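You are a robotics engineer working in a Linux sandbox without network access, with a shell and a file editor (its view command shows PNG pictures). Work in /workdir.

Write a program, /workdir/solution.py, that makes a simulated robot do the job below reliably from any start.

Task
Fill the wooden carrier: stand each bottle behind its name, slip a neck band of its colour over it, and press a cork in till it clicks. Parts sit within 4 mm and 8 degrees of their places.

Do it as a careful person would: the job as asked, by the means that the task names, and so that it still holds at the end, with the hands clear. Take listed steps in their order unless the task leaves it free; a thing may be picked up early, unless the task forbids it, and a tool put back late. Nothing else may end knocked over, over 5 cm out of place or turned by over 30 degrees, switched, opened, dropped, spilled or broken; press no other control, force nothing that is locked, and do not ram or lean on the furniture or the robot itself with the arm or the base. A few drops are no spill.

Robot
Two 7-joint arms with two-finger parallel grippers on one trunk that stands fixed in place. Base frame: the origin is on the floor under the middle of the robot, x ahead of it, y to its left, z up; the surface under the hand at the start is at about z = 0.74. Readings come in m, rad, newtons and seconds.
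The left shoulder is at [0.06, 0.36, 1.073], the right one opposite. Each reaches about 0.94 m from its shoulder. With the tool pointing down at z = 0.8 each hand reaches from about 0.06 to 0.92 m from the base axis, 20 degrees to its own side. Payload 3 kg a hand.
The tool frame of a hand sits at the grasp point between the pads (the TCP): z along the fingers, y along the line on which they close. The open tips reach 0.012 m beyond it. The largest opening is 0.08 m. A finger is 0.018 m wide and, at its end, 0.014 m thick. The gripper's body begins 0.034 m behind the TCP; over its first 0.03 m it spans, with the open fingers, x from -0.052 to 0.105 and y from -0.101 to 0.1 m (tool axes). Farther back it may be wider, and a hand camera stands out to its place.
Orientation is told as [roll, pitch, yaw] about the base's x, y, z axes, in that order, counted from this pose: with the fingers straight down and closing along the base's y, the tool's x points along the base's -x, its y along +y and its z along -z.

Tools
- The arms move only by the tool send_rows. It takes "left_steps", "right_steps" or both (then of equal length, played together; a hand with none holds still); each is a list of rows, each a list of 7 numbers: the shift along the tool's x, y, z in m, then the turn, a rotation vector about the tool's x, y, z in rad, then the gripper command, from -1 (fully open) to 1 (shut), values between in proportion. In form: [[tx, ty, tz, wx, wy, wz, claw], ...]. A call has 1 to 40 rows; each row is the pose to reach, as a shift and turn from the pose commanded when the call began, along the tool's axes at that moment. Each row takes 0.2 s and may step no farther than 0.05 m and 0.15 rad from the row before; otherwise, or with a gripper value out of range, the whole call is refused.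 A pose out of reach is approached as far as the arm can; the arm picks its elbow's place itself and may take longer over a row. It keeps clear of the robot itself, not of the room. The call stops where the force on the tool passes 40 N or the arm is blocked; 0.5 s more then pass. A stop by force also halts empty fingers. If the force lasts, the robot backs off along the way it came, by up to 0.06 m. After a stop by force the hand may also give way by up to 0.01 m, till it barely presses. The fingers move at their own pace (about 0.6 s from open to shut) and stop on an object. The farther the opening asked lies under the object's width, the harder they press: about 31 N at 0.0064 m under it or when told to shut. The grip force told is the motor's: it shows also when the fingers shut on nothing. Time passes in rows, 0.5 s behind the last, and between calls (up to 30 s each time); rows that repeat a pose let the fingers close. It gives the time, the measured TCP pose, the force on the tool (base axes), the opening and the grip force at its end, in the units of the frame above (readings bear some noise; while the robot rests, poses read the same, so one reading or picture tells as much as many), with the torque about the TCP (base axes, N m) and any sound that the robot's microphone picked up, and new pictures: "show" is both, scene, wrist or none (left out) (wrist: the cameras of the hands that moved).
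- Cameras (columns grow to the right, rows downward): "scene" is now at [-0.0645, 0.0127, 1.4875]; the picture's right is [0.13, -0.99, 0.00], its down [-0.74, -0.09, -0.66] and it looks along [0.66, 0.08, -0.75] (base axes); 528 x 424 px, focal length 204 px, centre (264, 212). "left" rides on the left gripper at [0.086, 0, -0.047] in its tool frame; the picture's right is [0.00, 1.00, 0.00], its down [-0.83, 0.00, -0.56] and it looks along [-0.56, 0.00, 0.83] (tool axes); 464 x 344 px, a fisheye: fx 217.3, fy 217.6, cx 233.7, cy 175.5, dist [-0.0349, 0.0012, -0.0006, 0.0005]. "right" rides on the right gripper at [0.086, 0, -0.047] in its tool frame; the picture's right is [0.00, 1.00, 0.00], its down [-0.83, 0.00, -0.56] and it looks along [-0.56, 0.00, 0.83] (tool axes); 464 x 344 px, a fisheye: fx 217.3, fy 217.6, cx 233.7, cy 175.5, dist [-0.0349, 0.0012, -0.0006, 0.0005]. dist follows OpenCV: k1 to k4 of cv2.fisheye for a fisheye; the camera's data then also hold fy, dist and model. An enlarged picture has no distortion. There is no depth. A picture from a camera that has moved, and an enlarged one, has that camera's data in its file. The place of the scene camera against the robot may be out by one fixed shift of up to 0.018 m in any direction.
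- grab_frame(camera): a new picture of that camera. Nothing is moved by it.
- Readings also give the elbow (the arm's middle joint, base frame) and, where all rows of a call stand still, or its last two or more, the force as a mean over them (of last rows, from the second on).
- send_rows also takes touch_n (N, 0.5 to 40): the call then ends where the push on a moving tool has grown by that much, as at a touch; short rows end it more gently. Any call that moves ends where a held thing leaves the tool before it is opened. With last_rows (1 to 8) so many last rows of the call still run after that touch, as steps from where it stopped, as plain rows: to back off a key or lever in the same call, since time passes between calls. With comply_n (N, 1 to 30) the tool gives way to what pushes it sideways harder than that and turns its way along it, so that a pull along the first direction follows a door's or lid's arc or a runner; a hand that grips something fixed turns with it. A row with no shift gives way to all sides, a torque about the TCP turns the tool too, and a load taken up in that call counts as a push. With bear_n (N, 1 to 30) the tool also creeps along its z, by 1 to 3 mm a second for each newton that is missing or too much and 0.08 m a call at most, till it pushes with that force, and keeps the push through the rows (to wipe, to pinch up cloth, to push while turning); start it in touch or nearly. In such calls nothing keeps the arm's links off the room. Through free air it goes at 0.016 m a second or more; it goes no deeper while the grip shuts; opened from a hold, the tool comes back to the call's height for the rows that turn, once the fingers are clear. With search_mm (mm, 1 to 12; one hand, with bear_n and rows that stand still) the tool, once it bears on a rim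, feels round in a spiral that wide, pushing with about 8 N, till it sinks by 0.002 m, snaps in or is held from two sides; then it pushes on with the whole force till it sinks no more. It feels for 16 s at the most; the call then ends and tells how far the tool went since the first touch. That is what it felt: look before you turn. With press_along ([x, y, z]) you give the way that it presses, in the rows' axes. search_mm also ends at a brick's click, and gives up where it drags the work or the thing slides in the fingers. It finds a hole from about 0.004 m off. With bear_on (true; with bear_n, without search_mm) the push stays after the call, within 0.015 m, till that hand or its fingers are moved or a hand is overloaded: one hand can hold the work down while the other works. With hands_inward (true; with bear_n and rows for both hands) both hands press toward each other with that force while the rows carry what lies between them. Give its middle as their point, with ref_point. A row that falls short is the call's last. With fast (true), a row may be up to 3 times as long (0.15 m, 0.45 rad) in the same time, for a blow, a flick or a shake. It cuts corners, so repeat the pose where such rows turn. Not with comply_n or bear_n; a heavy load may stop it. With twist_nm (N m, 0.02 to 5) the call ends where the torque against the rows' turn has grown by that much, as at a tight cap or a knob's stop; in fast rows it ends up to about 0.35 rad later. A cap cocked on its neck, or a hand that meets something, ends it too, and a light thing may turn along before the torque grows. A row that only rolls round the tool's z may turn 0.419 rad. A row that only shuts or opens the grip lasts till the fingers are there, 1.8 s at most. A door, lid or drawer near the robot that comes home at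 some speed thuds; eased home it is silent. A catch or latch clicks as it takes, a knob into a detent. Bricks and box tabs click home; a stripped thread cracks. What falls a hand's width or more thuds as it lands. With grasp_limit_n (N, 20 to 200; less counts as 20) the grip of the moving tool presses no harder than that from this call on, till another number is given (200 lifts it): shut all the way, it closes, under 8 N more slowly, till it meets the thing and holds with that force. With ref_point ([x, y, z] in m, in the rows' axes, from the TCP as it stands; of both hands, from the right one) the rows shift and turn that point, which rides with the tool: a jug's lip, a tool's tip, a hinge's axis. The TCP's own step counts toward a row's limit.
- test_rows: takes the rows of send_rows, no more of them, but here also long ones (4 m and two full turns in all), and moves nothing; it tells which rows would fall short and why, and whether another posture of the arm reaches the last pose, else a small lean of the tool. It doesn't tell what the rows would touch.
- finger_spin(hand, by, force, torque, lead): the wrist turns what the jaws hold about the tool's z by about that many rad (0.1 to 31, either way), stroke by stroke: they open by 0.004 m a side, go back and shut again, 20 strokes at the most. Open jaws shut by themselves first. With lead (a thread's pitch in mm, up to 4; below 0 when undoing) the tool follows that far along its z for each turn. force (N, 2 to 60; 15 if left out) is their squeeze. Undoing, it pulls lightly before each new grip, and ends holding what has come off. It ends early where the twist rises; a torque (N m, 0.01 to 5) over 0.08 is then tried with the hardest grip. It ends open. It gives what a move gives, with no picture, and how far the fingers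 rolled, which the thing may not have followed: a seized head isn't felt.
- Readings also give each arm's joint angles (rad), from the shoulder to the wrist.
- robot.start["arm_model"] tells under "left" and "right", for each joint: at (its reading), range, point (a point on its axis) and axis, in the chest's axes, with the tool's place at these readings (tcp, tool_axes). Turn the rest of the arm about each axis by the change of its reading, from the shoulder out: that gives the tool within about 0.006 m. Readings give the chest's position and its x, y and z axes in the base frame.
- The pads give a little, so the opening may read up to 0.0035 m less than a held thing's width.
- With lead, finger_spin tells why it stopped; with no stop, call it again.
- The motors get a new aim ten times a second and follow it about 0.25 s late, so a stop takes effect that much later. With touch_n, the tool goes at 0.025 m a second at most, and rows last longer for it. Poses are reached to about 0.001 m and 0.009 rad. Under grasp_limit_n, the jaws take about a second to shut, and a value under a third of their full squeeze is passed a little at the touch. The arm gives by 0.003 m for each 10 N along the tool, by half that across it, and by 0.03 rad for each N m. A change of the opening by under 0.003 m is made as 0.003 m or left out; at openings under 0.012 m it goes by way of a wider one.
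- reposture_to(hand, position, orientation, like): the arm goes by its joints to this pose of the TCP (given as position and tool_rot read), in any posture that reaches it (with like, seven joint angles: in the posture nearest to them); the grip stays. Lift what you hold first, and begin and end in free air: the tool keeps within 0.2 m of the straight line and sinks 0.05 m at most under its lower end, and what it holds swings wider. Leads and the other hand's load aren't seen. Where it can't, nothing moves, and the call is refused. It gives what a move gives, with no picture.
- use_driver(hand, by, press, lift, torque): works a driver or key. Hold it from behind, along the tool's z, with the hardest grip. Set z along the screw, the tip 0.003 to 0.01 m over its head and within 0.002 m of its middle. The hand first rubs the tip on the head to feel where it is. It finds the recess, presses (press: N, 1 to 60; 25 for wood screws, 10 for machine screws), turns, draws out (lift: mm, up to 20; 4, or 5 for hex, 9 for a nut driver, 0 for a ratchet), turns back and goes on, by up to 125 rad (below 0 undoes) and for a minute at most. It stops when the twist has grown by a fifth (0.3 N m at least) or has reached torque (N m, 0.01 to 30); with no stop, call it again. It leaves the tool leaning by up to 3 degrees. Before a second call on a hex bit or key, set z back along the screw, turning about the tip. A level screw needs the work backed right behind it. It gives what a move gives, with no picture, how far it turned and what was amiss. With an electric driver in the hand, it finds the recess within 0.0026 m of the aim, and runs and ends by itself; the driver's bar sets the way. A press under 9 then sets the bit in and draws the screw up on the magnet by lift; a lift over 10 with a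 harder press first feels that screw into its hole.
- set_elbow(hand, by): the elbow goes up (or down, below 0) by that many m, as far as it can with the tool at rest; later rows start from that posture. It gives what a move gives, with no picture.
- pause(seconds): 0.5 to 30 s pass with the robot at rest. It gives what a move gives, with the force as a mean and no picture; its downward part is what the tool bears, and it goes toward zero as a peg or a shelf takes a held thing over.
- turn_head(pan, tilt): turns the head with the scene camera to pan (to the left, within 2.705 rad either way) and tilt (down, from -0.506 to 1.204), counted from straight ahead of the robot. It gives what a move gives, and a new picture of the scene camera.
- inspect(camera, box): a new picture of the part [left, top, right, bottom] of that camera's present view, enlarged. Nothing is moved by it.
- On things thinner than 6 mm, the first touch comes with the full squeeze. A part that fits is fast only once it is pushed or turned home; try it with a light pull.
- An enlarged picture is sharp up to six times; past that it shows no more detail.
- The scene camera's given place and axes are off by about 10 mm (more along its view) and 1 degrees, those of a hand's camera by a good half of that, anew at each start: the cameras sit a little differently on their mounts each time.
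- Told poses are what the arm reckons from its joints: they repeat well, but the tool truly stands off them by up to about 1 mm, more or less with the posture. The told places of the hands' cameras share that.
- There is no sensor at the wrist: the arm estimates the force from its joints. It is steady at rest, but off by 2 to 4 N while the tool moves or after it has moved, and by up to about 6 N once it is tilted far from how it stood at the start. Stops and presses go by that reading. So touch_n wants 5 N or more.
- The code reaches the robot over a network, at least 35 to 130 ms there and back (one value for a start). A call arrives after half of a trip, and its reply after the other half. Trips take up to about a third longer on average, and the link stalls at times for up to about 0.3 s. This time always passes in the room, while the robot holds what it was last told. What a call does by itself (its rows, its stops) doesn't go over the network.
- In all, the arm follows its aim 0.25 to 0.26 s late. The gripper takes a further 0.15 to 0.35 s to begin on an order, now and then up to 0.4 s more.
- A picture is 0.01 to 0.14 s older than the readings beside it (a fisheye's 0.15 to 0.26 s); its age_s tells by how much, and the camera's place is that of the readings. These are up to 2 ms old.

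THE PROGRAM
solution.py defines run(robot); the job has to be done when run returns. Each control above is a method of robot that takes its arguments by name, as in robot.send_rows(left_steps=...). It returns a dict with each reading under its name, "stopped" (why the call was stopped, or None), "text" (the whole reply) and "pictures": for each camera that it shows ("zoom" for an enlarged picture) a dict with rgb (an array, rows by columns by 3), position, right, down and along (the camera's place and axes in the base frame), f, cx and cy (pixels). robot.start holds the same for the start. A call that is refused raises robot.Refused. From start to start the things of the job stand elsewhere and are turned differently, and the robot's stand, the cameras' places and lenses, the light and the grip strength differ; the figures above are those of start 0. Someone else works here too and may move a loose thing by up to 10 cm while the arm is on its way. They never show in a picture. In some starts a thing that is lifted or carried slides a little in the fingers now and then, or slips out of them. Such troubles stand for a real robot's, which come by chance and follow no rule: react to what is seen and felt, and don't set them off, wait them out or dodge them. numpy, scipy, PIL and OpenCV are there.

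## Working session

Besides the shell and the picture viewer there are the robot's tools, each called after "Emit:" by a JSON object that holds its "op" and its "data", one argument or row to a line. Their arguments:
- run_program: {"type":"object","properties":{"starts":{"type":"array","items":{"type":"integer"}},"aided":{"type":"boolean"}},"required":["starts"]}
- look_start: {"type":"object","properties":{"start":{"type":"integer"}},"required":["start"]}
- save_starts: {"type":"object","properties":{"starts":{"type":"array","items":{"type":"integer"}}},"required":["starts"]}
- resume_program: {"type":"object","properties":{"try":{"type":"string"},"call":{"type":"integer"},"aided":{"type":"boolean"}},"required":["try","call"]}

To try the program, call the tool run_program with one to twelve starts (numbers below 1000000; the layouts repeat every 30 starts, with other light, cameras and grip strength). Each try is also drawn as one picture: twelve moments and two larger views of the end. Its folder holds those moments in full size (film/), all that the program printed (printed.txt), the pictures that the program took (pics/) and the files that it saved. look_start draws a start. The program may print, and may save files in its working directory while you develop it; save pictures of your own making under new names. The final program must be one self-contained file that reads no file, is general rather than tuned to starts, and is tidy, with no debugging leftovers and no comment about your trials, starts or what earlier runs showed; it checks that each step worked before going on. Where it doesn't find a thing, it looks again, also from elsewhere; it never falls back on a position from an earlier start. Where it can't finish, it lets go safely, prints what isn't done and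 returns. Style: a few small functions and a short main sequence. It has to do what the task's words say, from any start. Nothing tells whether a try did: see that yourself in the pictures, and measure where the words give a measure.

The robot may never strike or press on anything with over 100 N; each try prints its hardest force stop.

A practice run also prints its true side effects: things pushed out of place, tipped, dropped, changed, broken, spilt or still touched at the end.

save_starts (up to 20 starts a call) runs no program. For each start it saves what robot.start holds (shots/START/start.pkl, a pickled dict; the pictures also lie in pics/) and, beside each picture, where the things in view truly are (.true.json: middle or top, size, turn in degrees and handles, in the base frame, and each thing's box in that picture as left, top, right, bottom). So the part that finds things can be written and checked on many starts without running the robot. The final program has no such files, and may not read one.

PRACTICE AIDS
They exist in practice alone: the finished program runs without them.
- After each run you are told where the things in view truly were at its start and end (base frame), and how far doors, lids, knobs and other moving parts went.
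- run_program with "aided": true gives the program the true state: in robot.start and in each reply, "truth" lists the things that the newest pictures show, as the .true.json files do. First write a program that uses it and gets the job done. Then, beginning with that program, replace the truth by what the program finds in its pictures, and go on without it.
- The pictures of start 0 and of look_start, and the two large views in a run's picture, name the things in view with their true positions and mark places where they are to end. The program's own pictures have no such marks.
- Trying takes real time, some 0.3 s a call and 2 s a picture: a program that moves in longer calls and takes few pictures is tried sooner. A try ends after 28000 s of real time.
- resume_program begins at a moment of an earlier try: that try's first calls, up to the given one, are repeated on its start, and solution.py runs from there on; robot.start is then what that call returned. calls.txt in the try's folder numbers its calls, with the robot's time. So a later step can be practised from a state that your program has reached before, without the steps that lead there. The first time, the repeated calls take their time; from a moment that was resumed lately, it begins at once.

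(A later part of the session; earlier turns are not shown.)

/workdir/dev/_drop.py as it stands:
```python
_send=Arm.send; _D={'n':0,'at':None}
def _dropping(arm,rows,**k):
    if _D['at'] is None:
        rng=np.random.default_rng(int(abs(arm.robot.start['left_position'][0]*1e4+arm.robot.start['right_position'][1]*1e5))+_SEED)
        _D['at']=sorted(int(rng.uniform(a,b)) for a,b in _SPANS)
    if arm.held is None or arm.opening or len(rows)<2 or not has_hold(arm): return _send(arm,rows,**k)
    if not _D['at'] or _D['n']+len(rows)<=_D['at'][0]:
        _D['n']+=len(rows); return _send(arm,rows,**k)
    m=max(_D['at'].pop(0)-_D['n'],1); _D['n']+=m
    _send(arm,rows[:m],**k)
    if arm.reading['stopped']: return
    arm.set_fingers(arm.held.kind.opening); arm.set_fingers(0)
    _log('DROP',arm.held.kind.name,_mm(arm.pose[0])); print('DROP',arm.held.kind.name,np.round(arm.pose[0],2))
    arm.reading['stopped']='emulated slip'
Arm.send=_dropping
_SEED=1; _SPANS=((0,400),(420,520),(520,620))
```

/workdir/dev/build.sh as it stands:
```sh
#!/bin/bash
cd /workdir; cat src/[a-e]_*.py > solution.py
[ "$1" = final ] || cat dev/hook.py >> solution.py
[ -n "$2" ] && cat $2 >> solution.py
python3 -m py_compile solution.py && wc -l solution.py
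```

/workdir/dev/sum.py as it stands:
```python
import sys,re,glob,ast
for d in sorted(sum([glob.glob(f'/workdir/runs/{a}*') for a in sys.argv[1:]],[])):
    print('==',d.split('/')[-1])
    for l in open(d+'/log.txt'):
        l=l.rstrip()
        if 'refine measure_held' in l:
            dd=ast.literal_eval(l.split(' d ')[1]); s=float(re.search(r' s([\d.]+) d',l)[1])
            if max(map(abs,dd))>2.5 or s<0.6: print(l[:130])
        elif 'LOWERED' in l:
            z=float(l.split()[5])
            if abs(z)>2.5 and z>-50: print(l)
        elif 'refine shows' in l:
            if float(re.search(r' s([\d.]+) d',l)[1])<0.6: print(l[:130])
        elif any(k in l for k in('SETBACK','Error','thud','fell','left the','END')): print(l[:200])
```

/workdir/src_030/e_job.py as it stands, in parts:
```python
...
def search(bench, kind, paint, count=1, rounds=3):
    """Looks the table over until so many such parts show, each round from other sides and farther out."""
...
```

View /workdir/dev/m.png

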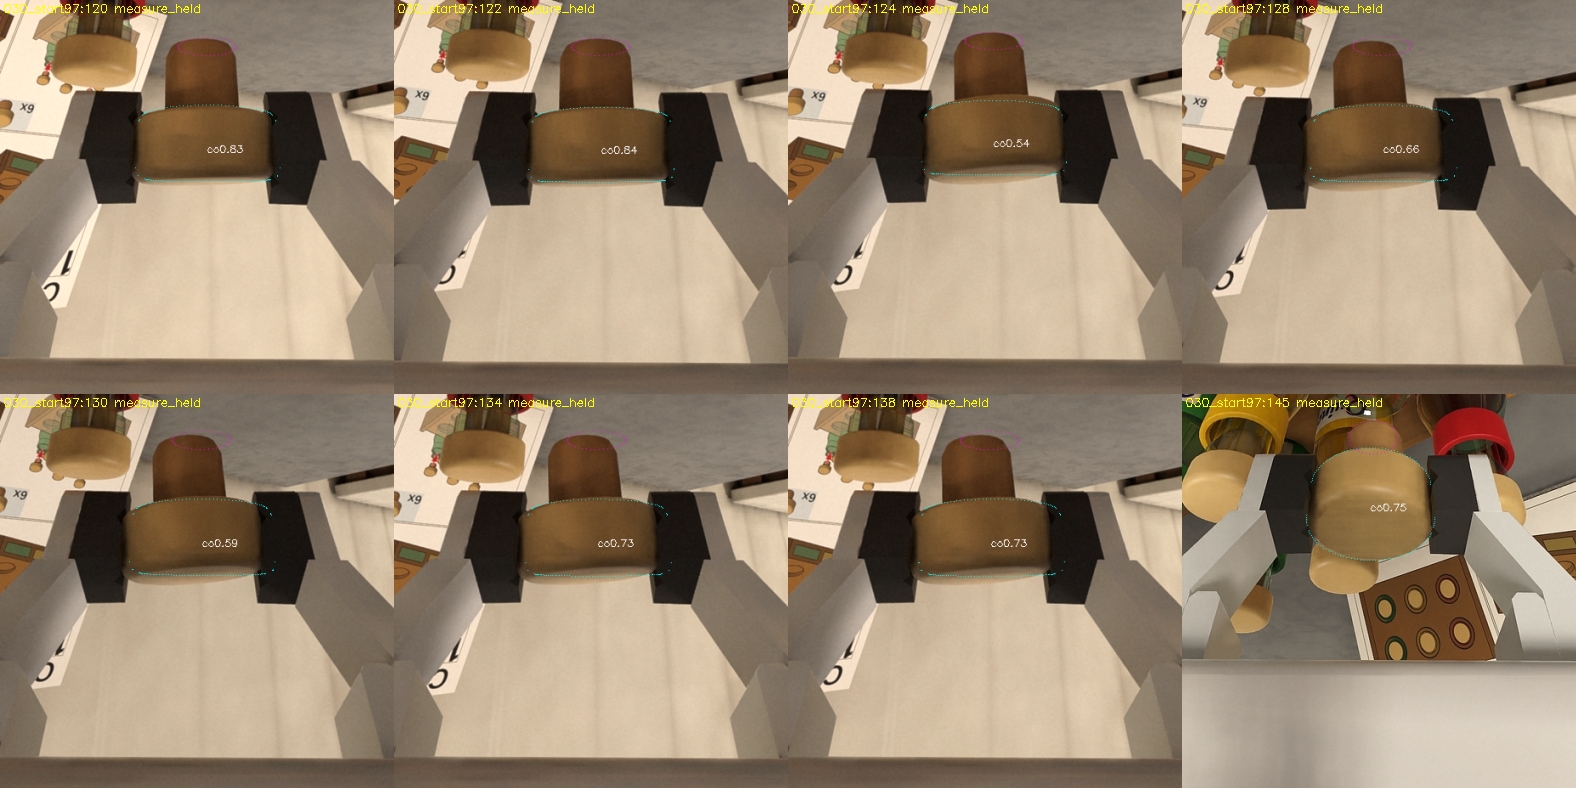

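```bash
cd /workdir && python3 - <<'E'
import glob,re,collections
st=collections.defaultdict(lambda:[0,0,0])
for f in sorted(glob.glob('runs/0[123]*_start*/log.txt')):
    n=int(f.split('/')[1][:3])
    if n<16: continue
    tl=None;first=False
    for l in open(f):
        if '=== BRING' in l: first=True; 
        m=re.search(r' lower \d+ \[.*?\] tw\S+ tl(\S+)',l)
        if m: tl=int(m[1])
        if 'LOWERED' in l and tl is not None:
            w=l.split(); z=float(w[5]); k=(w[2],int(round(tl/6))*6)
            if first: st[k][0]+=1; st[k][1]+=z>10; first=False
            else: st[k][2]+=1
for k in sorted(st): print(k,'first tries %d missed %d further tries %d'%tuple(st[k]))
E
```

```text
('band', 0) first tries 344 missed 14 further tries 18
('band', 6) first tries 24 missed 3 further tries 3
('band', 12) first tries 7 missed 0 further tries 1
('bottle', 0) first tries 341 missed 2 further tries 1
('bottle', 6) first tries 21 missed 0 further tries 1
('bottle', 12) first tries 9 missed 0 further tries 0
('bottle', 18) first tries 3 missed 0 further tries 0
('bottle', 24) first tries 15 missed 1 further tries 1
('cork', -48) first tries 2 missed 0 further tries 1
('cork', -42) first tries 1 missed 0 further tries 0
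('cork', -36) first tries 0 missed 0 further tries 1
('cork', -24) first tries 0 missed 0 further tries 1
('cork', -18) first tries 0 missed 0 further tries 1
('cork', -12) first tries 5 missed 0 further tries 4
('cork', -6) first tries 6 missed 2 further tries 9
('cork', 0) first tries 263 missed 14 further tries 35
('cork', 6) first tries 26 missed 0 further tries 4
('cork', 12) first tries 36 missed 2 further tries 6
('cork', 18) first tries 16 missed 0 further tries 0
('cork', 24) first tries 14 missed 1 further tries 7
('cork', 30) first tries 2 missed 2 further tries 4
('cork', 36) first tries 2 missed 0 further tries 1
```

```bash
cd /workdir && dev/build.sh dev && awk 'length>120' src/*.py
```

```text
1400 solution.py
```

Emit:
{"op": "run_program", "data": {
  "starts": [95,347,401,348,436,363]
}}

```text
start 95: the program ran to its end; ended at 556 s after 311 calls; force stops 0; side effects: none; picture: runs/036_start95/film.png
truly, at the start (base frame, m): wooden carrier middle [0.753, -0.011, 0.767], turned -91.0 degrees; cherry cordial bottle middle [0.759, 0.28, 0.8], turned -82.0 degrees; neck band middle [0.514, -0.065, 0.748], turned -78.0 degrees; cherry cordial bottle middle [0.623, 0.172, 0.8], turned -102.0 degrees; neck band middle [0.626, 0.035, 0.748], turned -109.0 degrees; quince cordial bottle middle [0.826, 0.259, 0.8], turned -99.0 degrees; neck band middle [0.623, -0.038, 0.748], turned -90.0 degrees; quince cordial bottle middle [0.693, 0.155, 0.8], turned -77.0 degrees; neck band middle [0.536, -0.201, 0.748], turned -76.0 degrees; mint cordial bottle middle [0.691, 0.265, 0.8], turned -100.0 degrees; neck band middle [0.619, 0.104, 0.748], turned 170.0 degrees; mint cordial bottle middle [0.834, 0.167, 0.8], turned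 -86.0 degrees; neck band middle [0.587, -0.132, 0.748], turned -102.0 degrees; cork stopper middle [0.561, 0.07, 0.754], turned -56.0 degrees; cork stopper middle [0.649, -0.326, 0.754], turned -45.0 degrees; cork stopper middle [0.892, -0.198, 0.754], turned -172.0 degrees
truly, at the end (base frame, m): wooden carrier middle [0.753, -0.011, 0.767], turned -91.0 degrees; cherry cordial bottle middle [0.722, 0.059, 0.811], turned -96.0 degrees; neck band middle [0.79, 0.058, 0.847], turned -63.0 degrees; cherry cordial bottle middle [0.79, 0.057, 0.811], turned -109.0 degrees; neck band middle [0.722, 0.058, 0.847], turned -132.0 degrees; quince cordial bottle middle [0.788, -0.012, 0.811], turned -136.0 degrees; neck band middle [0.788, -0.011, 0.847], turned -60.0 degrees; quince cordial bottle middle [0.72, -0.01, 0.811], turned -93.0 degrees; neck band middle [0.721, -0.009, 0.847], turned -61.0 degrees; mint cordial bottle middle [0.786, -0.079, 0.811], turned -122.0 degrees; neck band middle [0.717, -0.078, 0.847], turned 154.0 degrees; mint cordial bottle middle [0.718, -0.078, 0.811], turned -93.0 degrees; neck band middle [0.787, -0.079, 0.847], turned -110.0 degrees; cork stopper middle [0.718, -0.078, 0.87], turned -72.0 degrees; cork stopper middle [0.72, -0.01, 0.87], turned -7.0 degrees; cork stopper middle [0.722, 0.059, 0.87], turned -143.0 degrees

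start 347: the program ran to its end; ended at 619 s after 337 calls; force stops 0; side effects: none; picture: runs/036_start347/film.png
truly, at the start (base frame, m): wooden carrier middle [0.639, 0.199, 0.767], turned -90.0 degrees; cherry cordial bottle middle [0.658, 0.461, 0.8], turned -152.0 degrees; neck band middle [0.442, 0.161, 0.748], turned -99.0 degrees; cherry cordial bottle middle [0.577, 0.369, 0.8], turned -119.0 degrees; neck band middle [0.499, 0.223, 0.748], turned -93.0 degrees; quince cordial bottle middle [0.838, 0.434, 0.8], turned 7.0 degrees; neck band middle [0.518, 0.166, 0.748], turned -85.0 degrees; quince cordial bottle middle [0.668, 0.393, 0.8], turned -91.0 degrees; neck band middle [0.439, 0.095, 0.748], turned -15.0 degrees; mint cordial bottle middle [0.553, 0.475, 0.8], turned -32.0 degrees; neck band middle [0.509, 0.325, 0.748], turned -83.0 degrees; mint cordial bottle middle [0.762, 0.315, 0.8], turned -98.0 degrees; neck band middle [0.517, 0.105, 0.748], turned -102.0 degrees; cork stopper middle [0.432, 0.041, 0.754], turned -85.0 degrees; cork stopper middle [0.738, -0.196, 0.754], turned -19.0 degrees; cork stopper middle [0.765, 0.203, 0.754], turned 38.0 degrees
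truly, at the end (base frame, m): wooden carrier middle [0.639, 0.199, 0.767], turned -90.0 degrees; cherry cordial bottle middle [0.606, 0.267, 0.811], turned -168.0 degrees; neck band middle [0.674, 0.266, 0.847], turned -107.0 degrees; cherry cordial bottle middle [0.674, 0.267, 0.811], turned -127.0 degrees; neck band middle [0.605, 0.266, 0.847], turned -116.0 degrees; quince cordial bottle middle [0.674, 0.199, 0.811], turned -23.0 degrees; neck band middle [0.607, 0.199, 0.847], turned -112.0 degrees; quince cordial bottle middle [0.606, 0.199, 0.811], turned -114.0 degrees; neck band middle [0.674, 0.199, 0.847], turned 1.0 degrees; mint cordial bottle middle [0.672, 0.131, 0.811], turned -69.0 degrees; neck band middle [0.674, 0.131, 0.847], turned -61.0 degrees; mint cordial bottle middle [0.605, 0.131, 0.811], turned -121.0 degrees; neck band middle [0.605, 0.131, 0.847], turned -162.0 degrees; cork stopper middle [0.605, 0.131, 0.87], turned -68.0 degrees; cork stopper middle [0.606, 0.199, 0.87], turned 10.0 degrees; cork stopper middle [0.672, 0.131, 0.87], turned 46.0 degrees

start 401: the program ran to its end; ended at 623 s after 352 calls; force stops 0; side effects: none; picture: runs/036_start401/film.png
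truly, at the start (base frame, m): wooden carrier middle [0.707, 0.149, 0.767], turned -84.0 degrees; cherry cordial bottle middle [0.707, 0.419, 0.8], turned -64.0 degrees; neck band middle [0.459, 0.1, 0.748], turned 172.0 degrees; cherry cordial bottle middle [0.58, 0.321, 0.8], turned -101.0 degrees; neck band middle [0.527, 0.198, 0.748], turned -83.0 degrees; quince cordial bottle middle [0.82, 0.419, 0.8], turned -82.0 degrees; neck band middle [0.541, 0.111, 0.748], turned -86.0 degrees; quince cordial bottle middle [0.695, 0.341, 0.8], turned -88.0 degrees; neck band middle [0.587, -0.082, 0.748], turned -129.0 degrees; mint cordial bottle middle [0.624, 0.449, 0.8], turned -83.0 degrees; neck band middle [0.518, 0.267, 0.748], turned 170.0 degrees; mint cordial bottle middle [0.848, 0.193, 0.8], turned -104.0 degrees; neck band middle [0.548, 0.046, 0.748], turned -57.0 degrees; cork stopper middle [0.445, -0.045, 0.754], turned 168.0 degrees; cork stopper middle [0.738, -0.194, 0.752], turned 162.0 degrees; cork stopper middle [0.851, 0.096, 0.754], turned 175.0 degrees
truly, at the end (base frame, m): wooden carrier middle [0.707, 0.149, 0.767], turned -84.0 degrees; cherry cordial bottle middle [0.734, 0.22, 0.811], turned -86.0 degrees; neck band middle [0.735, 0.219, 0.847], turned 172.0 degrees; cherry cordial bottle middle [0.668, 0.213, 0.811], turned -109.0 degrees; neck band middle [0.669, 0.212, 0.847], turned -107.0 degrees; quince cordial bottle middle [0.674, 0.145, 0.811], turned -112.0 degrees; neck band middle [0.675, 0.145, 0.847], turned -86.0 degrees; quince cordial bottle middle [0.742, 0.152, 0.811], turned -103.0 degrees; neck band middle [0.743, 0.151, 0.847], turned -122.0 degrees; mint cordial bottle middle [0.748, 0.085, 0.811], turned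 -113.0 degrees; neck band middle [0.679, 0.078, 0.847], turned 163.0 degrees; mint cordial bottle middle [0.68, 0.077, 0.811], turned -111.0 degrees; neck band middle [0.748, 0.085, 0.847], turned -57.0 degrees; cork stopper middle [0.734, 0.22, 0.87], turned 161.0 degrees; cork stopper middle [0.674, 0.145, 0.87], turned 127.0 degrees; cork stopper middle [0.748, 0.085, 0.87], turned -49.0 degrees
Setback: the band is not where it was
Setback: the band is not where it was

start 348: the program ran to its end; ended at 602 s after 341 calls; force stops 0; side effects: none; picture: runs/036_start348/film.png
truly, at the start (base frame, m): wooden carrier middle [0.645, 0.1, 0.767], turned -90.0 degrees; cherry cordial bottle middle [0.653, 0.349, 0.8], turned -70.0 degrees; neck band middle [0.427, 0.05, 0.748], turned -161.0 degrees; cherry cordial bottle middle [0.575, 0.273, 0.8], turned -115.0 degrees; neck band middle [0.467, 0.124, 0.748], turned -81.0 degrees; quince cordial bottle middle [0.833, 0.371, 0.8], turned 56.0 degrees; neck band middle [0.524, 0.124, 0.748], turned -111.0 degrees; quince cordial bottle middle [0.646, 0.283, 0.8], turned -90.0 degrees; neck band middle [0.562, -0.25, 0.748], turned 176.0 degrees; mint cordial bottle middle [0.577, 0.394, 0.8], turned -92.0 degrees; neck band middle [0.457, 0.198, 0.748], turned -100.0 degrees; mint cordial bottle middle [0.763, 0.271, 0.8], turned -91.0 degrees; neck band middle [0.511, 0.014, 0.748], turned -109.0 degrees; cork stopper middle [0.507, -0.153, 0.754], turned 111.0 degrees; cork stopper middle [0.567, -0.15, 0.754], turned 126.0 degrees; cork stopper middle [0.735, -0.056, 0.754], turned -19.0 degrees
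truly, at the end (base frame, m): wooden carrier middle [0.674, 0.096, 0.767], turned -91.0 degrees; cherry cordial bottle middle [0.641, 0.164, 0.811], turned -93.0 degrees; neck band middle [0.641, 0.164, 0.847], turned -160.0 degrees; cherry cordial bottle middle [0.708, 0.163, 0.811], turned -131.0 degrees; neck band middle [0.708, 0.163, 0.847], turned -90.0 degrees; quince cordial bottle middle [0.708, 0.096, 0.811], turned 34.0 degrees; neck band middle [0.709, 0.096, 0.847], turned -125.0 degrees; quince cordial bottle middle [0.641, 0.097, 0.811], turned -106.0 degrees; neck band middle [0.641, 0.098, 0.847], turned -164.0 degrees; mint cordial bottle middle [0.64, 0.028, 0.811], turned -129.0 degrees; neck band middle [0.708, 0.026, 0.847], turned -108.0 degrees; mint cordial bottle middle [0.707, 0.027, 0.811], turned -114.0 degrees; neck band middle [0.64, 0.027, 0.847], turned -109.0 degrees; cork stopper middle [0.708, 0.096, 0.87], turned 126.0 degrees; cork stopper middle [0.641, 0.097, 0.87], turned 86.0 degrees; cork stopper middle [0.641, 0.164, 0.87], turned -34.0 degrees

start 436: the program ran to its end; ended at 626 s after 353 calls; force stops 0; side effects: none; picture: runs/036_start436/film.png
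truly, at the start (base frame, m): wooden carrier middle [0.695, 0.1, 0.767], turned -90.0 degrees; cherry cordial bottle middle [0.7, 0.363, 0.8], turned -65.0 degrees; neck band middle [0.605, -0.128, 0.748], turned -89.0 degrees; cherry cordial bottle middle [0.542, 0.253, 0.8], turned -136.0 degrees; neck band middle [0.566, 0.12, 0.748], turned -91.0 degrees; quince cordial bottle middle [0.856, 0.362, 0.8], turned -74.0 degrees; neck band middle [0.582, 0.063, 0.748], turned -85.0 degrees; quince cordial bottle middle [0.698, 0.29, 0.8], turned -96.0 degrees; neck band middle [0.466, -0.192, 0.748], turned -59.0 degrees; mint cordial bottle middle [0.559, 0.371, 0.8], turned -43.0 degrees; neck band middle [0.58, 0.178, 0.748], turned 179.0 degrees; mint cordial bottle middle [0.807, 0.282, 0.8], turned -83.0 degrees; neck band middle [0.59, -0.059, 0.748], turned -81.0 degrees; cork stopper middle [0.89, -0.124, 0.754], turned 59.0 degrees; cork stopper middle [0.498, 0.105, 0.754], turned 122.0 degrees; cork stopper middle [0.644, -0.286, 0.754], turned -77.0 degrees
truly, at the end (base frame, m): wooden carrier middle [0.695, 0.1, 0.767], turned -90.0 degrees; cherry cordial bottle middle [0.728, 0.168, 0.811], turned -80.0 degrees; neck band middle [0.729, 0.168, 0.847], turned -119.0 degrees; cherry cordial bottle middle [0.661, 0.167, 0.811], turned -143.0 degrees; neck band middle [0.662, 0.166, 0.847], turned -121.0 degrees; quince cordial bottle middle [0.661, 0.101, 0.811], turned -97.0 degrees; neck band middle [0.661, 0.1, 0.847], turned -108.0 degrees; quince cordial bottle middle [0.73, 0.099, 0.811], turned -111.0 degrees; neck band middle [0.73, 0.099, 0.847], turned -44.0 degrees; mint cordial bottle middle [0.728, 0.031, 0.811], turned -65.0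 degrees; neck band middle [0.662, 0.031, 0.847], turned 156.0 degrees; mint cordial bottle middle [0.661, 0.032, 0.811], turned -106.0 degrees; neck band middle [0.73, 0.031, 0.847], turned -126.0 degrees; cork stopper middle [0.661, 0.167, 0.87], turned 76.0 degrees; cork stopper middle [0.73, 0.099, 0.87], turned 116.0 degrees; cork stopper middle [0.661, 0.101, 0.87], turned -46.0 degrees
Setback: the cork has turned in the fingers

start 363: the program ran to its end; ended at 663 s after 370 calls; force stops 0; side effects: none; picture: runs/036_start363/film.png
truly, at the start (base frame, m): wooden carrier middle [0.65, 0.148, 0.767], turned -89.0 degrees; cherry cordial bottle middle [0.659, 0.445, 0.8], turned -71.0 degrees; neck band middle [0.504, -0.005, 0.748], turned -103.0 degrees; cherry cordial bottle middle [0.505, 0.32, 0.8], turned -108.0 degrees; neck band middle [0.463, 0.139, 0.748], turned -101.0 degrees; quince cordial bottle middle [0.801, 0.317, 0.8], turned -82.0 degrees; neck band middle [0.527, 0.153, 0.748], turned -77.0 degrees; quince cordial bottle middle [0.665, 0.352, 0.8], turned -97.0 degrees; neck band middle [0.463, -0.162, 0.748], turned -131.0 degrees; mint cordial bottle middle [0.524, 0.394, 0.8], turned -65.0 degrees; neck band middle [0.506, 0.235, 0.748], turned -104.0 degrees; mint cordial bottle middle [0.776, 0.252, 0.8], turned -97.0 degrees; neck band middle [0.524, 0.05, 0.748], turned 178.0 degrees; cork stopper middle [0.786, 0.169, 0.754], turned 15.0 degrees; cork stopper middle [0.576, -0.236, 0.754], turned -70.0 degrees; cork stopper middle [0.802, 0.09, 0.754], turned -8.0 degrees
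truly, at the end (base frame, m): wooden carrier middle [0.65, 0.148, 0.767], turned -89.0 degrees; cherry cordial bottle middle [0.682, 0.217, 0.811], turned -94.0 degrees; neck band middle [0.615, 0.215, 0.847], turned -118.0 degrees; cherry cordial bottle middle [0.616, 0.216, 0.811], turned -122.0 degrees; neck band middle [0.683, 0.216, 0.847], turned -108.0 degrees; quince cordial bottle middle [0.616, 0.147, 0.811], turned -104.0 degrees; neck band middle [0.616, 0.146, 0.847], turned -115.0 degrees; quince cordial bottle middle [0.684, 0.148, 0.811], turned -121.0 degrees; neck band middle [0.684, 0.15, 0.847], turned -116.0 degrees; mint cordial bottle middle [0.684, 0.081, 0.811], turned -95.0 degrees; neck band middle [0.685, 0.08, 0.847], turned -119.0 degrees; mint cordial bottle middle [0.618, 0.079, 0.811], turned -119.0 degrees; neck band middle [0.619, 0.08, 0.847], turned 126.0 degrees; cork stopper middle [0.616, 0.216, 0.87], turned 156.0 degrees; cork stopper middle [0.682, 0.217, 0.87], turned -48.0 degrees; cork stopper middle [0.684, 0.148, 0.87], turned -23.0 degrees
Setback: the cork is not where it was
Setback: the cork is not where it was
```

```bash
cd /workdir; python3 dev/sum.py 036 | cut -c1-170; grep -n "locate wood\|calib \[\|track" runs/036_start348/log.txt | head -8; grep -B22 -A12 "SETBACK" runs/036_start436/log.txt | cut -c1-190
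```

```text
== 036_start347
 389.8 LOWERED band over seat 33.0 off [0.1, 0.2]
 393.9 LOWERED band over seat 32.9 off [0.2, 0.5]
 617.9 END cpu 30.4
== 036_start348
 601.0 END cpu 33.8
== 036_start363
 120.4 SETBACK the cork is not where it was
 157.2 SETBACK the cork is not where it was
 491.7 LOWERED cork over seat 16.2 off [0.8, 0.2]
 495.6 LOWERED cork over seat 15.8 off [0.1, 0.4]
 499.6 LOWERED cork over seat 16.6 off [1.0, 0.3]
 503.5 LOWERED cork over seat 16.2 off [0.2, -0.0]
 662.0 END cpu 31.8
== 036_start401
 400.6 SETBACK the band is not where it was
 410.2 SETBACK the band is not where it was
 622.4 END cpu 30.9
== 036_start436
 564.5 refine measure_held cork/cork foot[14.3, -0.2, 20.2] ax[-33.1, 0.4, -0.8] s0.62 d [4.8, -0.0, -1.8]
 564.5 SETBACK the cork has turned in the fingers
 586.8 refine shows cork/cork foot[661.1, 166.9, 855.9] ax[-0.0, -0.0, 1.0] s0.02 d [-0.1, -0.0, -0.1]
 590.9 refine shows cork/cork foot[661.9, 166.5, 858.3] ax[0.0, -0.0, 1.0] s0.06 d [0.7, -0.4, 2.3]
 624.9 END cpu 29.1
== 036_start95
 554.5 END cpu 27.7
4:   7.5 locate wood [646.0, 104.0, 0.0] 0.83
13:  22.7 calib [-8.0, 3.6, -0.4, 4.5, -11.0, -2.9] [650.2, 93.9, -3.0] 0.28
16:  26.8 locate wood [676.0, 100.0, -17.5] 0.84
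25:  41.0 calib [0.2, 2.9, -1.3, 8.2, -11.0, -5.9] [673.3, 96.2, -11.1] 0.96
37:  62.7 locate wood [668.0, 100.0, -17.5] 0.81
46:  77.9 calib [-6.7, 1.4, 2.5, -2.4, -0.5, -5.5] [673.3, 95.0, -9.9] 0.95
111: 154.8 track [-0.2, 1.1, -0.9] 0.96
132: 176.6 track [-0.0, -0.0, -0.2] 0.98
 540.7  #301 look 113 ['insert', 'bring']
 540.7 refine shows cork/cork foot[660.8, 100.8, 856.7] ax[-0.0, 0.0, 1.0] s0.99 d [-0.8, 1.1, 0.7]
 542.5  #302 r press 5 [661.2, 99.3, 936.3] tw-0 tl-0 F [0.6, 0.7, 0.0] w 0.0 q [0.5, 0.8, 0.2, 1.2, -0.2, 1.1, 0.1] 
 544.9  #303 r press 9 [662.4, 99.9, 902.3] tw-0 tl-0 F [-1.4, -2.4, 2.3] w 0.0 q [0.5, 0.9, 0.2, 1.2, -0.2, 1.1, 0.1] 
 547.2  #304 r press 13 [663.2, 100.7, 896.5] tw0 tl1 F [-0.9, -2.3, 2.5] w 0.0 q [0.5, 0.9, 0.2, 1.2, -0.2, 1.1, 0.1] TOUCH heard: snap
 548.0  #305 r rise 1 [662.9, 99.8, 925.4] tw0 tl0 F [-0.2, 1.7, -1.6] w 0.0 q [0.5, 0.8, 0.2, 1.2, -0.2, 1.1, 0.1] 
 548.0 === BRING cork (-0.5, 1)
 548.0 plan (-0.5, 1) cost 7.46 right cork/cork foot[890.3, -123.1, 740.0] ax[0.0, -0.0, 1.0] s0.90 tw-1 tl33 False
 551.6  #306 r visit 15 [806.8, -145.5, 970.6] tw-1 tl-4 F [-0.8, 0.2, 0.1] w 0.0446 q [0.2, 1.0, 0.1, 0.7, -0.1, 1.5, 0.0] 
 551.6  #307 look 114 ['visit', 'confirm']
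 551.6 plan (-0.5, 1) cost 2.55 right cork/cork foot[889.5, -124.0, 740.0] ax[0.0, -0.0, 1.0] s0.96 tw-1 tl24 True
 555.3  #308 r approach 14 [889.2, -123.9, 803.6] tw-1 tl24 F [-1.8, 0.6, -0.1] w 0.0446 q [0.2, 1.3, 0.1, 0.8, -0.1, 0.6, 0.1] 
 555.3  #309 look 115 ['approach', 'take']
 555.3 seen cork/cork foot[890.2, -124.7, 740.0] ax[0.0, -0.0, 1.0] s0.97 d [0.7, -0.7, -0.0]
 558.0  #310 r grasp 10 [890.0, -125.0, 763.9] tw-1 tl24 F [-0.4, 0.4, -1.0] w 0.0446 q [0.2, 1.4, 0.1, 0.7, -0.1, 0.6, 0.0] 
 559.7  #311 r set_fingers 1 [890.0, -125.1, 763.8] tw-1 tl24 F [0.0, 0.9, -1.1] w 0.0281 q [0.2, 1.4, 0.1, 0.7, -0.1, 0.6, 0.0] 
 564.5  #312 r carry 21 [661.7, 168.8, 912.8] tw4 tl24 F [0.9, 0.0, -0.4] w 0.0281 q [0.6, 0.8, 0.2, 1.4, -0.2, 0.5, 0.0] 
 564.5  #313 look 116 ['measure_carrier', 'line_up']
 564.5 track [-0.1, -0.6, 5.4] 0.66
 564.5 refine line_up bottle/red foot[661.2, 166.8, 751.0] ax[-0.0, -0.0, 1.0] s0.65 d [0.0, -0.1, -0.0]
 564.5  #314 look 117 ['measure_held', 'line_up']
 564.5 refine measure_held cork/cork foot[14.3, -0.2, 20.2] ax[-33.1, 0.4, -0.8] s0.62 d [4.8, -0.0, -1.8]
 564.5 SETBACK the cork has turned in the fingers
 564.5 rest cost 5.3 cork/cork foot[14.3, -0.2, 20.2] ax[-33.1, 0.4, -0.8] s0.62 cork/cork foot[520.0, 140.0, 740.0] ax[-0.0, 0.0, 1.0] s0.62
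 568.5  #315 r carry 15 [519.9, 139.4, 804.9] tw-2 tl35 F [0.8, -0.3, 1.1] w 0.0281 q [0.9, 0.7, -0.1, 2.0, -0.3, -0.2, 0.4] 
 568.5  #316 look 118 ['measure_held', 'set_down']
 568.5 refine measure_held cork/cork foot[14.3, -0.2, 20.0] ax[-32.9, 0.4, -0.8] s0.63 d [-0.0, -0.0, -0.1]
 571.8  #317 r set_down 12 [520.2, 139.5, 763.1] tw-2 tl35 F [-0.2, -1.0, 0.1] w 0.0281 q [0.9, 0.8, -0.2, 2.0, -0.3, -0.3, 0.4] TOUCH
 573.0  #318 r set_fingers 1 [520.2, 139.5, 763.0] tw-2 tl35 F [0.0, -1.0, -0.4] w 0.045 q [0.9, 0.9, -0.2, 2.0, -0.3, -0.3, 0.4] 
 574.5  #319 r rise 5 [520.0, 139.5, 803.2] tw-2 tl35 F [-1.6, 0.4, 0.2] w 0.045 q [0.9, 0.7, -0.1, 2.0, -0.3, -0.3, 0.4] 
 575.3  #320 r set_fingers 1 [520.0, 139.5, 803.1] tw-2 tl35 F [-1.5, 0.2, -0.1] w 0.045 q [0.9, 0.7, -0.1, 2.0, -0.3, -0.3, 0.4] 
 576.7  #321 r rise 4 [519.9, 139.8, 955.9] tw-2 tl35 F [-0.7, 0.3, -1.3] w 0.045 q [0.7, 0.4, 0.0, 2.1, -0.3, 0.0, 0.3] 
 576.7 === BRING cork (-0.5, 1)
 581.5  #322 r park 21 [382.5, -470.5, 1119.5] tw19 tl0 F [-0.5, 1.8, 0.9] w 0.045 q [0.1, -0.7, -0.4, 2.6, -0.2, 1.3, -0.1] 
 586.8  #323 l visit 18 [636.3, 159.4, 996.6] tw36 tl0 F [0.3, 1.6, 1.1] w 0.0 q [-0.1, 0.3, 0.5, 1.9, -0.2, 1.0, 0.7] 
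```

```bash
cd /workdir && awk '$1>478 && $1<512' runs/036_start363/log.txt | cut -c1-150 | grep -v "insert 5"; awk '$1>380 && $1<400' runs/036_start347/log.txt | cut -c1-150
```

```text
 479.3  #256 l approach 12 [398.0, 49.7, 803.1] tw-2 tl-0 F [-0.7, 0.2, 1.3] w 0.0452 q [0.2, 0.3, 0.5, 2.5, -0.4, 0.4, 0.3] 
 479.3  #257 look 98 ['approach', 'take']
 479.3 seen cork/cork foot[399.8, 49.5, 740.0] ax[0.0, -0.0, 1.0] s0.97 d [0.7, -0.2, -0.0]
 482.1  #258 l grasp 10 [400.6, 49.0, 764.3] tw-3 tl-0 F [-1.2, -0.2, 1.1] w 0.0452 q [0.3, 0.5, 0.3, 2.5, -0.6, 0.3, 0.4] 
 483.3  #259 l set_fingers 1 [400.6, 49.1, 764.4] tw-3 tl-0 F [-1.2, -0.4, 1.0] w 0.0285 q [0.3, 0.5, 0.3, 2.5, -0.6, 0.3, 0.4] 
 487.7  #260 l carry 19 [684.6, 148.9, 914.0] tw-19 tl-0 F [0.6, -0.6, 2.2] w 0.0281 q [-0.1, 0.6, 0.4, 1.8, -0.3, 0.9, -0.1] 
 487.7  #261 look 99 ['measure_carrier', 'line_up']
 487.7 track [0.3, -0.2, 5.6] 0.67
 487.7 refine line_up bottle/yellow foot[684.3, 148.0, 751.0] ax[0.0, -0.0, 1.0] s0.66 d [0.1, -0.6, 0.0]
 487.7  #262 look 100 ['measure_held', 'line_up']
 487.7 refine measure_held cork/cork foot[2.2, -0.5, 24.9] ax[-0.1, 0.2, -1.0] s0.87 d [1.3, -0.4, 0.6]
 489.4  #263 l line_up 4 [685.7, 147.4, 914.4] tw-18 tl0 F [-0.4, -0.2, 1.7] w 0.0281 q [-0.1, 0.6, 0.4, 1.8, -0.3, 0.9, -0.1] 
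 489.4  #264 look 101 ['measure_carrier', 'line_up']
 489.4 track [0.2, 0.2, 0.7] 0.62
 489.4 refine line_up bottle/yellow foot[684.4, 148.2, 751.0] ax[0.0, -0.0, 1.0] s0.66 d [0.0, -0.6, 0.0]
 489.4  #265 look 102 ['measure_held', 'line_up']
 489.4 refine measure_held cork/cork foot[2.4, -0.6, 25.1] ax[-0.1, 0.2, -1.0] s0.88 d [0.2, -0.1, 0.2]
 491.7  #266 l lower 9 [687.2, 147.3, 897.3] tw-18 tl0 F [-0.5, 0.1, 2.7] w 0.0281 q [-0.1, 0.6, 0.4, 1.8, -0.3, 0.9, -0.1] TOUCH
 491.7 LOWERED cork over seat 16.2 off [0.8, 0.2]
 493.3  #268 look 103 ['measure_carrier', 'line_up']
 493.3 track [-0.0, -0.2, -1.4] 0.71
 493.3 refine line_up bottle/yellow foot[684.3, 148.1, 751.0] ax[-0.0, -0.0, 1.0] s0.72 d [-0.0, -0.5, 0.0]
 493.3  #269 look 104 ['measure_held', 'line_up']
 493.3 refine measure_held cork/cork foot[2.3, -0.3, 25.1] ax[-0.2, 0.2, -1.0] s0.91 d [-0.1, 0.2, 0.0]
 495.6  #270 l lower 9 [686.4, 147.5, 896.9] tw-18 tl0 F [-0.7, -0.9, 0.6] w 0.0281 q [-0.1, 0.6, 0.4, 1.8, -0.3, 0.9, -0.1] TOUCH
 495.6 LOWERED cork over seat 15.8 off [0.1, 0.4]
 497.2  #272 look 105 ['measure_carrier', 'line_up']
 497.2 track [0.1, -0.1, 0.6] 0.66
 497.2 refine line_up bottle/yellow foot[684.4, 147.9, 751.0] ax[0.0, -0.0, 1.0] s0.72 d [0.0, -0.6, 0.0]
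 497.2  #273 look 106 ['measure_held', 'line_up']
 497.2 refine measure_held cork/cork foot[2.2, -0.6, 25.1] ax[-0.3, 0.2, -1.0] s0.93 d [-0.1, -0.3, 0.1]
 499.6  #274 l lower 9 [687.3, 149.3, 897.7] tw-19 tl0 F [-0.2, -0.9, 0.8] w 0.0281 q [-0.0, 0.6, 0.4, 1.8, -0.3, 0.9, -0.1] TOUCH
 499.6 LOWERED cork over seat 16.6 off [1.0, 0.3]
 501.2  #276 look 107 ['measure_carrier', 'line_up']
 501.2 track [-0.1, -0.1, 1.5] 0.64
 501.2 refine line_up bottle/yellow foot[684.3, 148.0, 751.0] ax[0.0, -0.0, 1.0] s0.68 d [0.0, -0.5, 0.0]
 501.2  #277 look 108 ['measure_held', 'line_up']
 501.2 refine measure_held cork/cork foot[2.3, -0.5, 25.2] ax[-0.3, 0.3, -1.0] s0.88 d [0.1, 0.1, 0.1]
 503.5  #278 l lower 9 [686.5, 145.1, 897.4] tw-18 tl1 F [0.4, -0.4, 1.1] w 0.0281 q [-0.0, 0.6, 0.4, 1.8, -0.3, 0.8, -0.1] TOUCH
 503.5 LOWERED cork over seat 16.2 off [0.2, -0.0]
 505.1  #280 look 109 ['measure_carrier', 'line_up']
 505.1 track [0.3, 0.1, 0.2] 0.63
 505.1 refine line_up bottle/yellow foot[684.7, 147.9, 751.0] ax[0.0, -0.0, 1.0] s0.70 d [0.1, -0.6, 0.0]
 505.1  #281 look 110 ['measure_held', 'line_up']
 505.1 refine measure_held cork/cork foot[1.9, -0.3, 25.0] ax[-0.3, 0.2, -1.0] s0.99 d [-0.4, 0.3, -0.2]
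 508.0  #282 l lower 9 [684.4, 145.8, 883.4] tw-18 tl0 F [-0.9, -0.1, 2.7] w 0.0281 q [-0.0, 0.6, 0.4, 1.8, -0.3, 0.8, -0.1] TOUCH
 508.0 LOWERED cork over seat 2.4 off [-0.1, -0.1]
 509.2  #283 l set_fingers 1 [684.5, 145.8, 883.3] tw-18 tl0 F [-0.5, -0.3, 2.0] w 0.0452 q [-0.0, 0.6, 0.4, 1.8, -0.3, 0.8, -0.1] 
 510.8  #284 l rise 5 [684.6, 146.1, 923.0] tw-18 tl0 F [0.0, -0.1, 0.4] w 0.0452 q [-0.0, 0.5, 0.4, 1.8, -0.3, 0.9, -0.1] 
 510.8  #285 look 111 ['insert', 'bring']
 510.8 refine shows cork/cork foot[685.3, 147.8, 856.4] ax[0.0, -0.0, 1.0] s1.00 d [0.7, -0.8, 0.4]
 382.1  #196 l grasp 11 [518.7, 164.8, 756.6] tw8 tl12 F [1.5, -1.0, 0.1] w 0.0486 q [0.4, 0.5, -0.1, 2.4, -0.4, -0.0, 0.5] 
 383.8  #197 l set_fingers 1 [518.6, 164.8, 756.6] tw8 tl12 F [1.3, -0.8, 0.1] w 0.0328 q [0.4, 0.5, -0.1, 2.4, -0.4, -0.0, 0.5] 
 387.4  #198 l carry 15 [606.2, 198.4, 905.4] tw-28 tl12 F [1.4, 0.4, -0.9] w 0.0325 q [-0.0, 0.3, 0.3, 2.3, 0.1, 0.4, -0.6] 
 387.4  #199 look 76 ['measure_carrier', 'line_up']
 387.4 track [0.3, -0.6, 0.8] 0.83
 387.4 refine line_up bottle/yellow foot[606.1, 197.6, 751.0] ax[-0.0, -0.0, 1.0] s0.82 d [-0.0, -0.2, 0.0]
 387.4  #200 look 77 ['measure_held', 'line_up']
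 387.4 refine measure_held band/yellow foot[4.2, -0.2, 16.3] ax[-12.2, 0.1, -1.0] s0.89 d [0.4, -0.2, 0.1]
 389.8  #201 l lower 13 [606.7, 197.5, 888.8] tw-28 tl12 F [1.9, 0.4, 1.0] w 0.0325 q [-0.0, 0.3, 0.3, 2.3, 0.1, 0.4, -0.6] TOUCH
 389.8 LOWERED band over seat 33.0 off [0.1, 0.2]
 391.4  #202 l insert 5 [606.7, 197.4, 906.1] tw-28 tl12 F [2.2, -0.4, -1.3] w 0.0325 q [-0.0, 0.3, 0.3, 2.3, 0.1, 0.4, -0.6] 
 391.4  #203 look 78 ['measure_carrier', 'line_up']
 391.4 track [0.1, 0.4, 1.2] 0.82
 391.4 refine line_up bottle/yellow foot[606.1, 197.9, 751.0] ax[-0.0, -0.0, 1.0] s0.79 d [-0.0, -0.4, 0.0]
 391.4  #204 look 79 ['measure_held', 'line_up']
 391.4 refine measure_held band/yellow foot[4.3, 0.0, 16.4] ax[-12.2, 0.1, -1.0] s0.83 d [0.2, 0.2, 0.1]
 393.9  #205 l lower 13 [606.9, 197.9, 888.8] tw-28 tl12 F [1.5, -0.6, -1.4] w 0.0325 q [-0.0, 0.3, 0.3, 2.3, 0.1, 0.4, -0.6] TOUCH
 393.9 LOWERED band over seat 32.9 off [0.2, 0.5]
 395.5  #206 l insert 5 [605.9, 196.8, 905.9] tw-28 tl12 F [1.1, 1.2, -0.6] w 0.0325 q [-0.0, 0.3, 0.3, 2.3, 0.1, 0.4, -0.6] 
 395.5  #207 look 80 ['measure_carrier', 'line_up']
 395.5 track [-0.0, -0.3, 0.5] 0.82
 395.5 refine line_up bottle/yellow foot[606.1, 197.7, 751.0] ax[-0.0, -0.0, 1.0] s0.79 d [-0.1, -0.3, 0.0]
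 395.5  #208 look 81 ['measure_held', 'line_up']
 395.5 refine measure_held band/yellow foot[4.3, -0.2, 16.4] ax[-12.3, 0.1, -1.0] s0.84 d [-0.1, -0.2, -0.0]
 399.2  #209 l lower 13 [607.5, 199.2, 856.9] tw-29 tl12 F [0.6, -1.3, -0.5] w 0.0325 q [0.0, 0.4, 0.3, 2.3, 0.0, 0.3, -0.6] TOUCH
 399.2 LOWERED band over seat 1.0 off [0.7, -0.1]
```

```bash
cd /workdir && sed -i '$ s/.*/_SEED=2; _SPANS=((330,450),(460,540),(550,640))/' dev/_drop.py && dev/build.sh dev dev/_drop.py
```

```text
1416 solution.py
```

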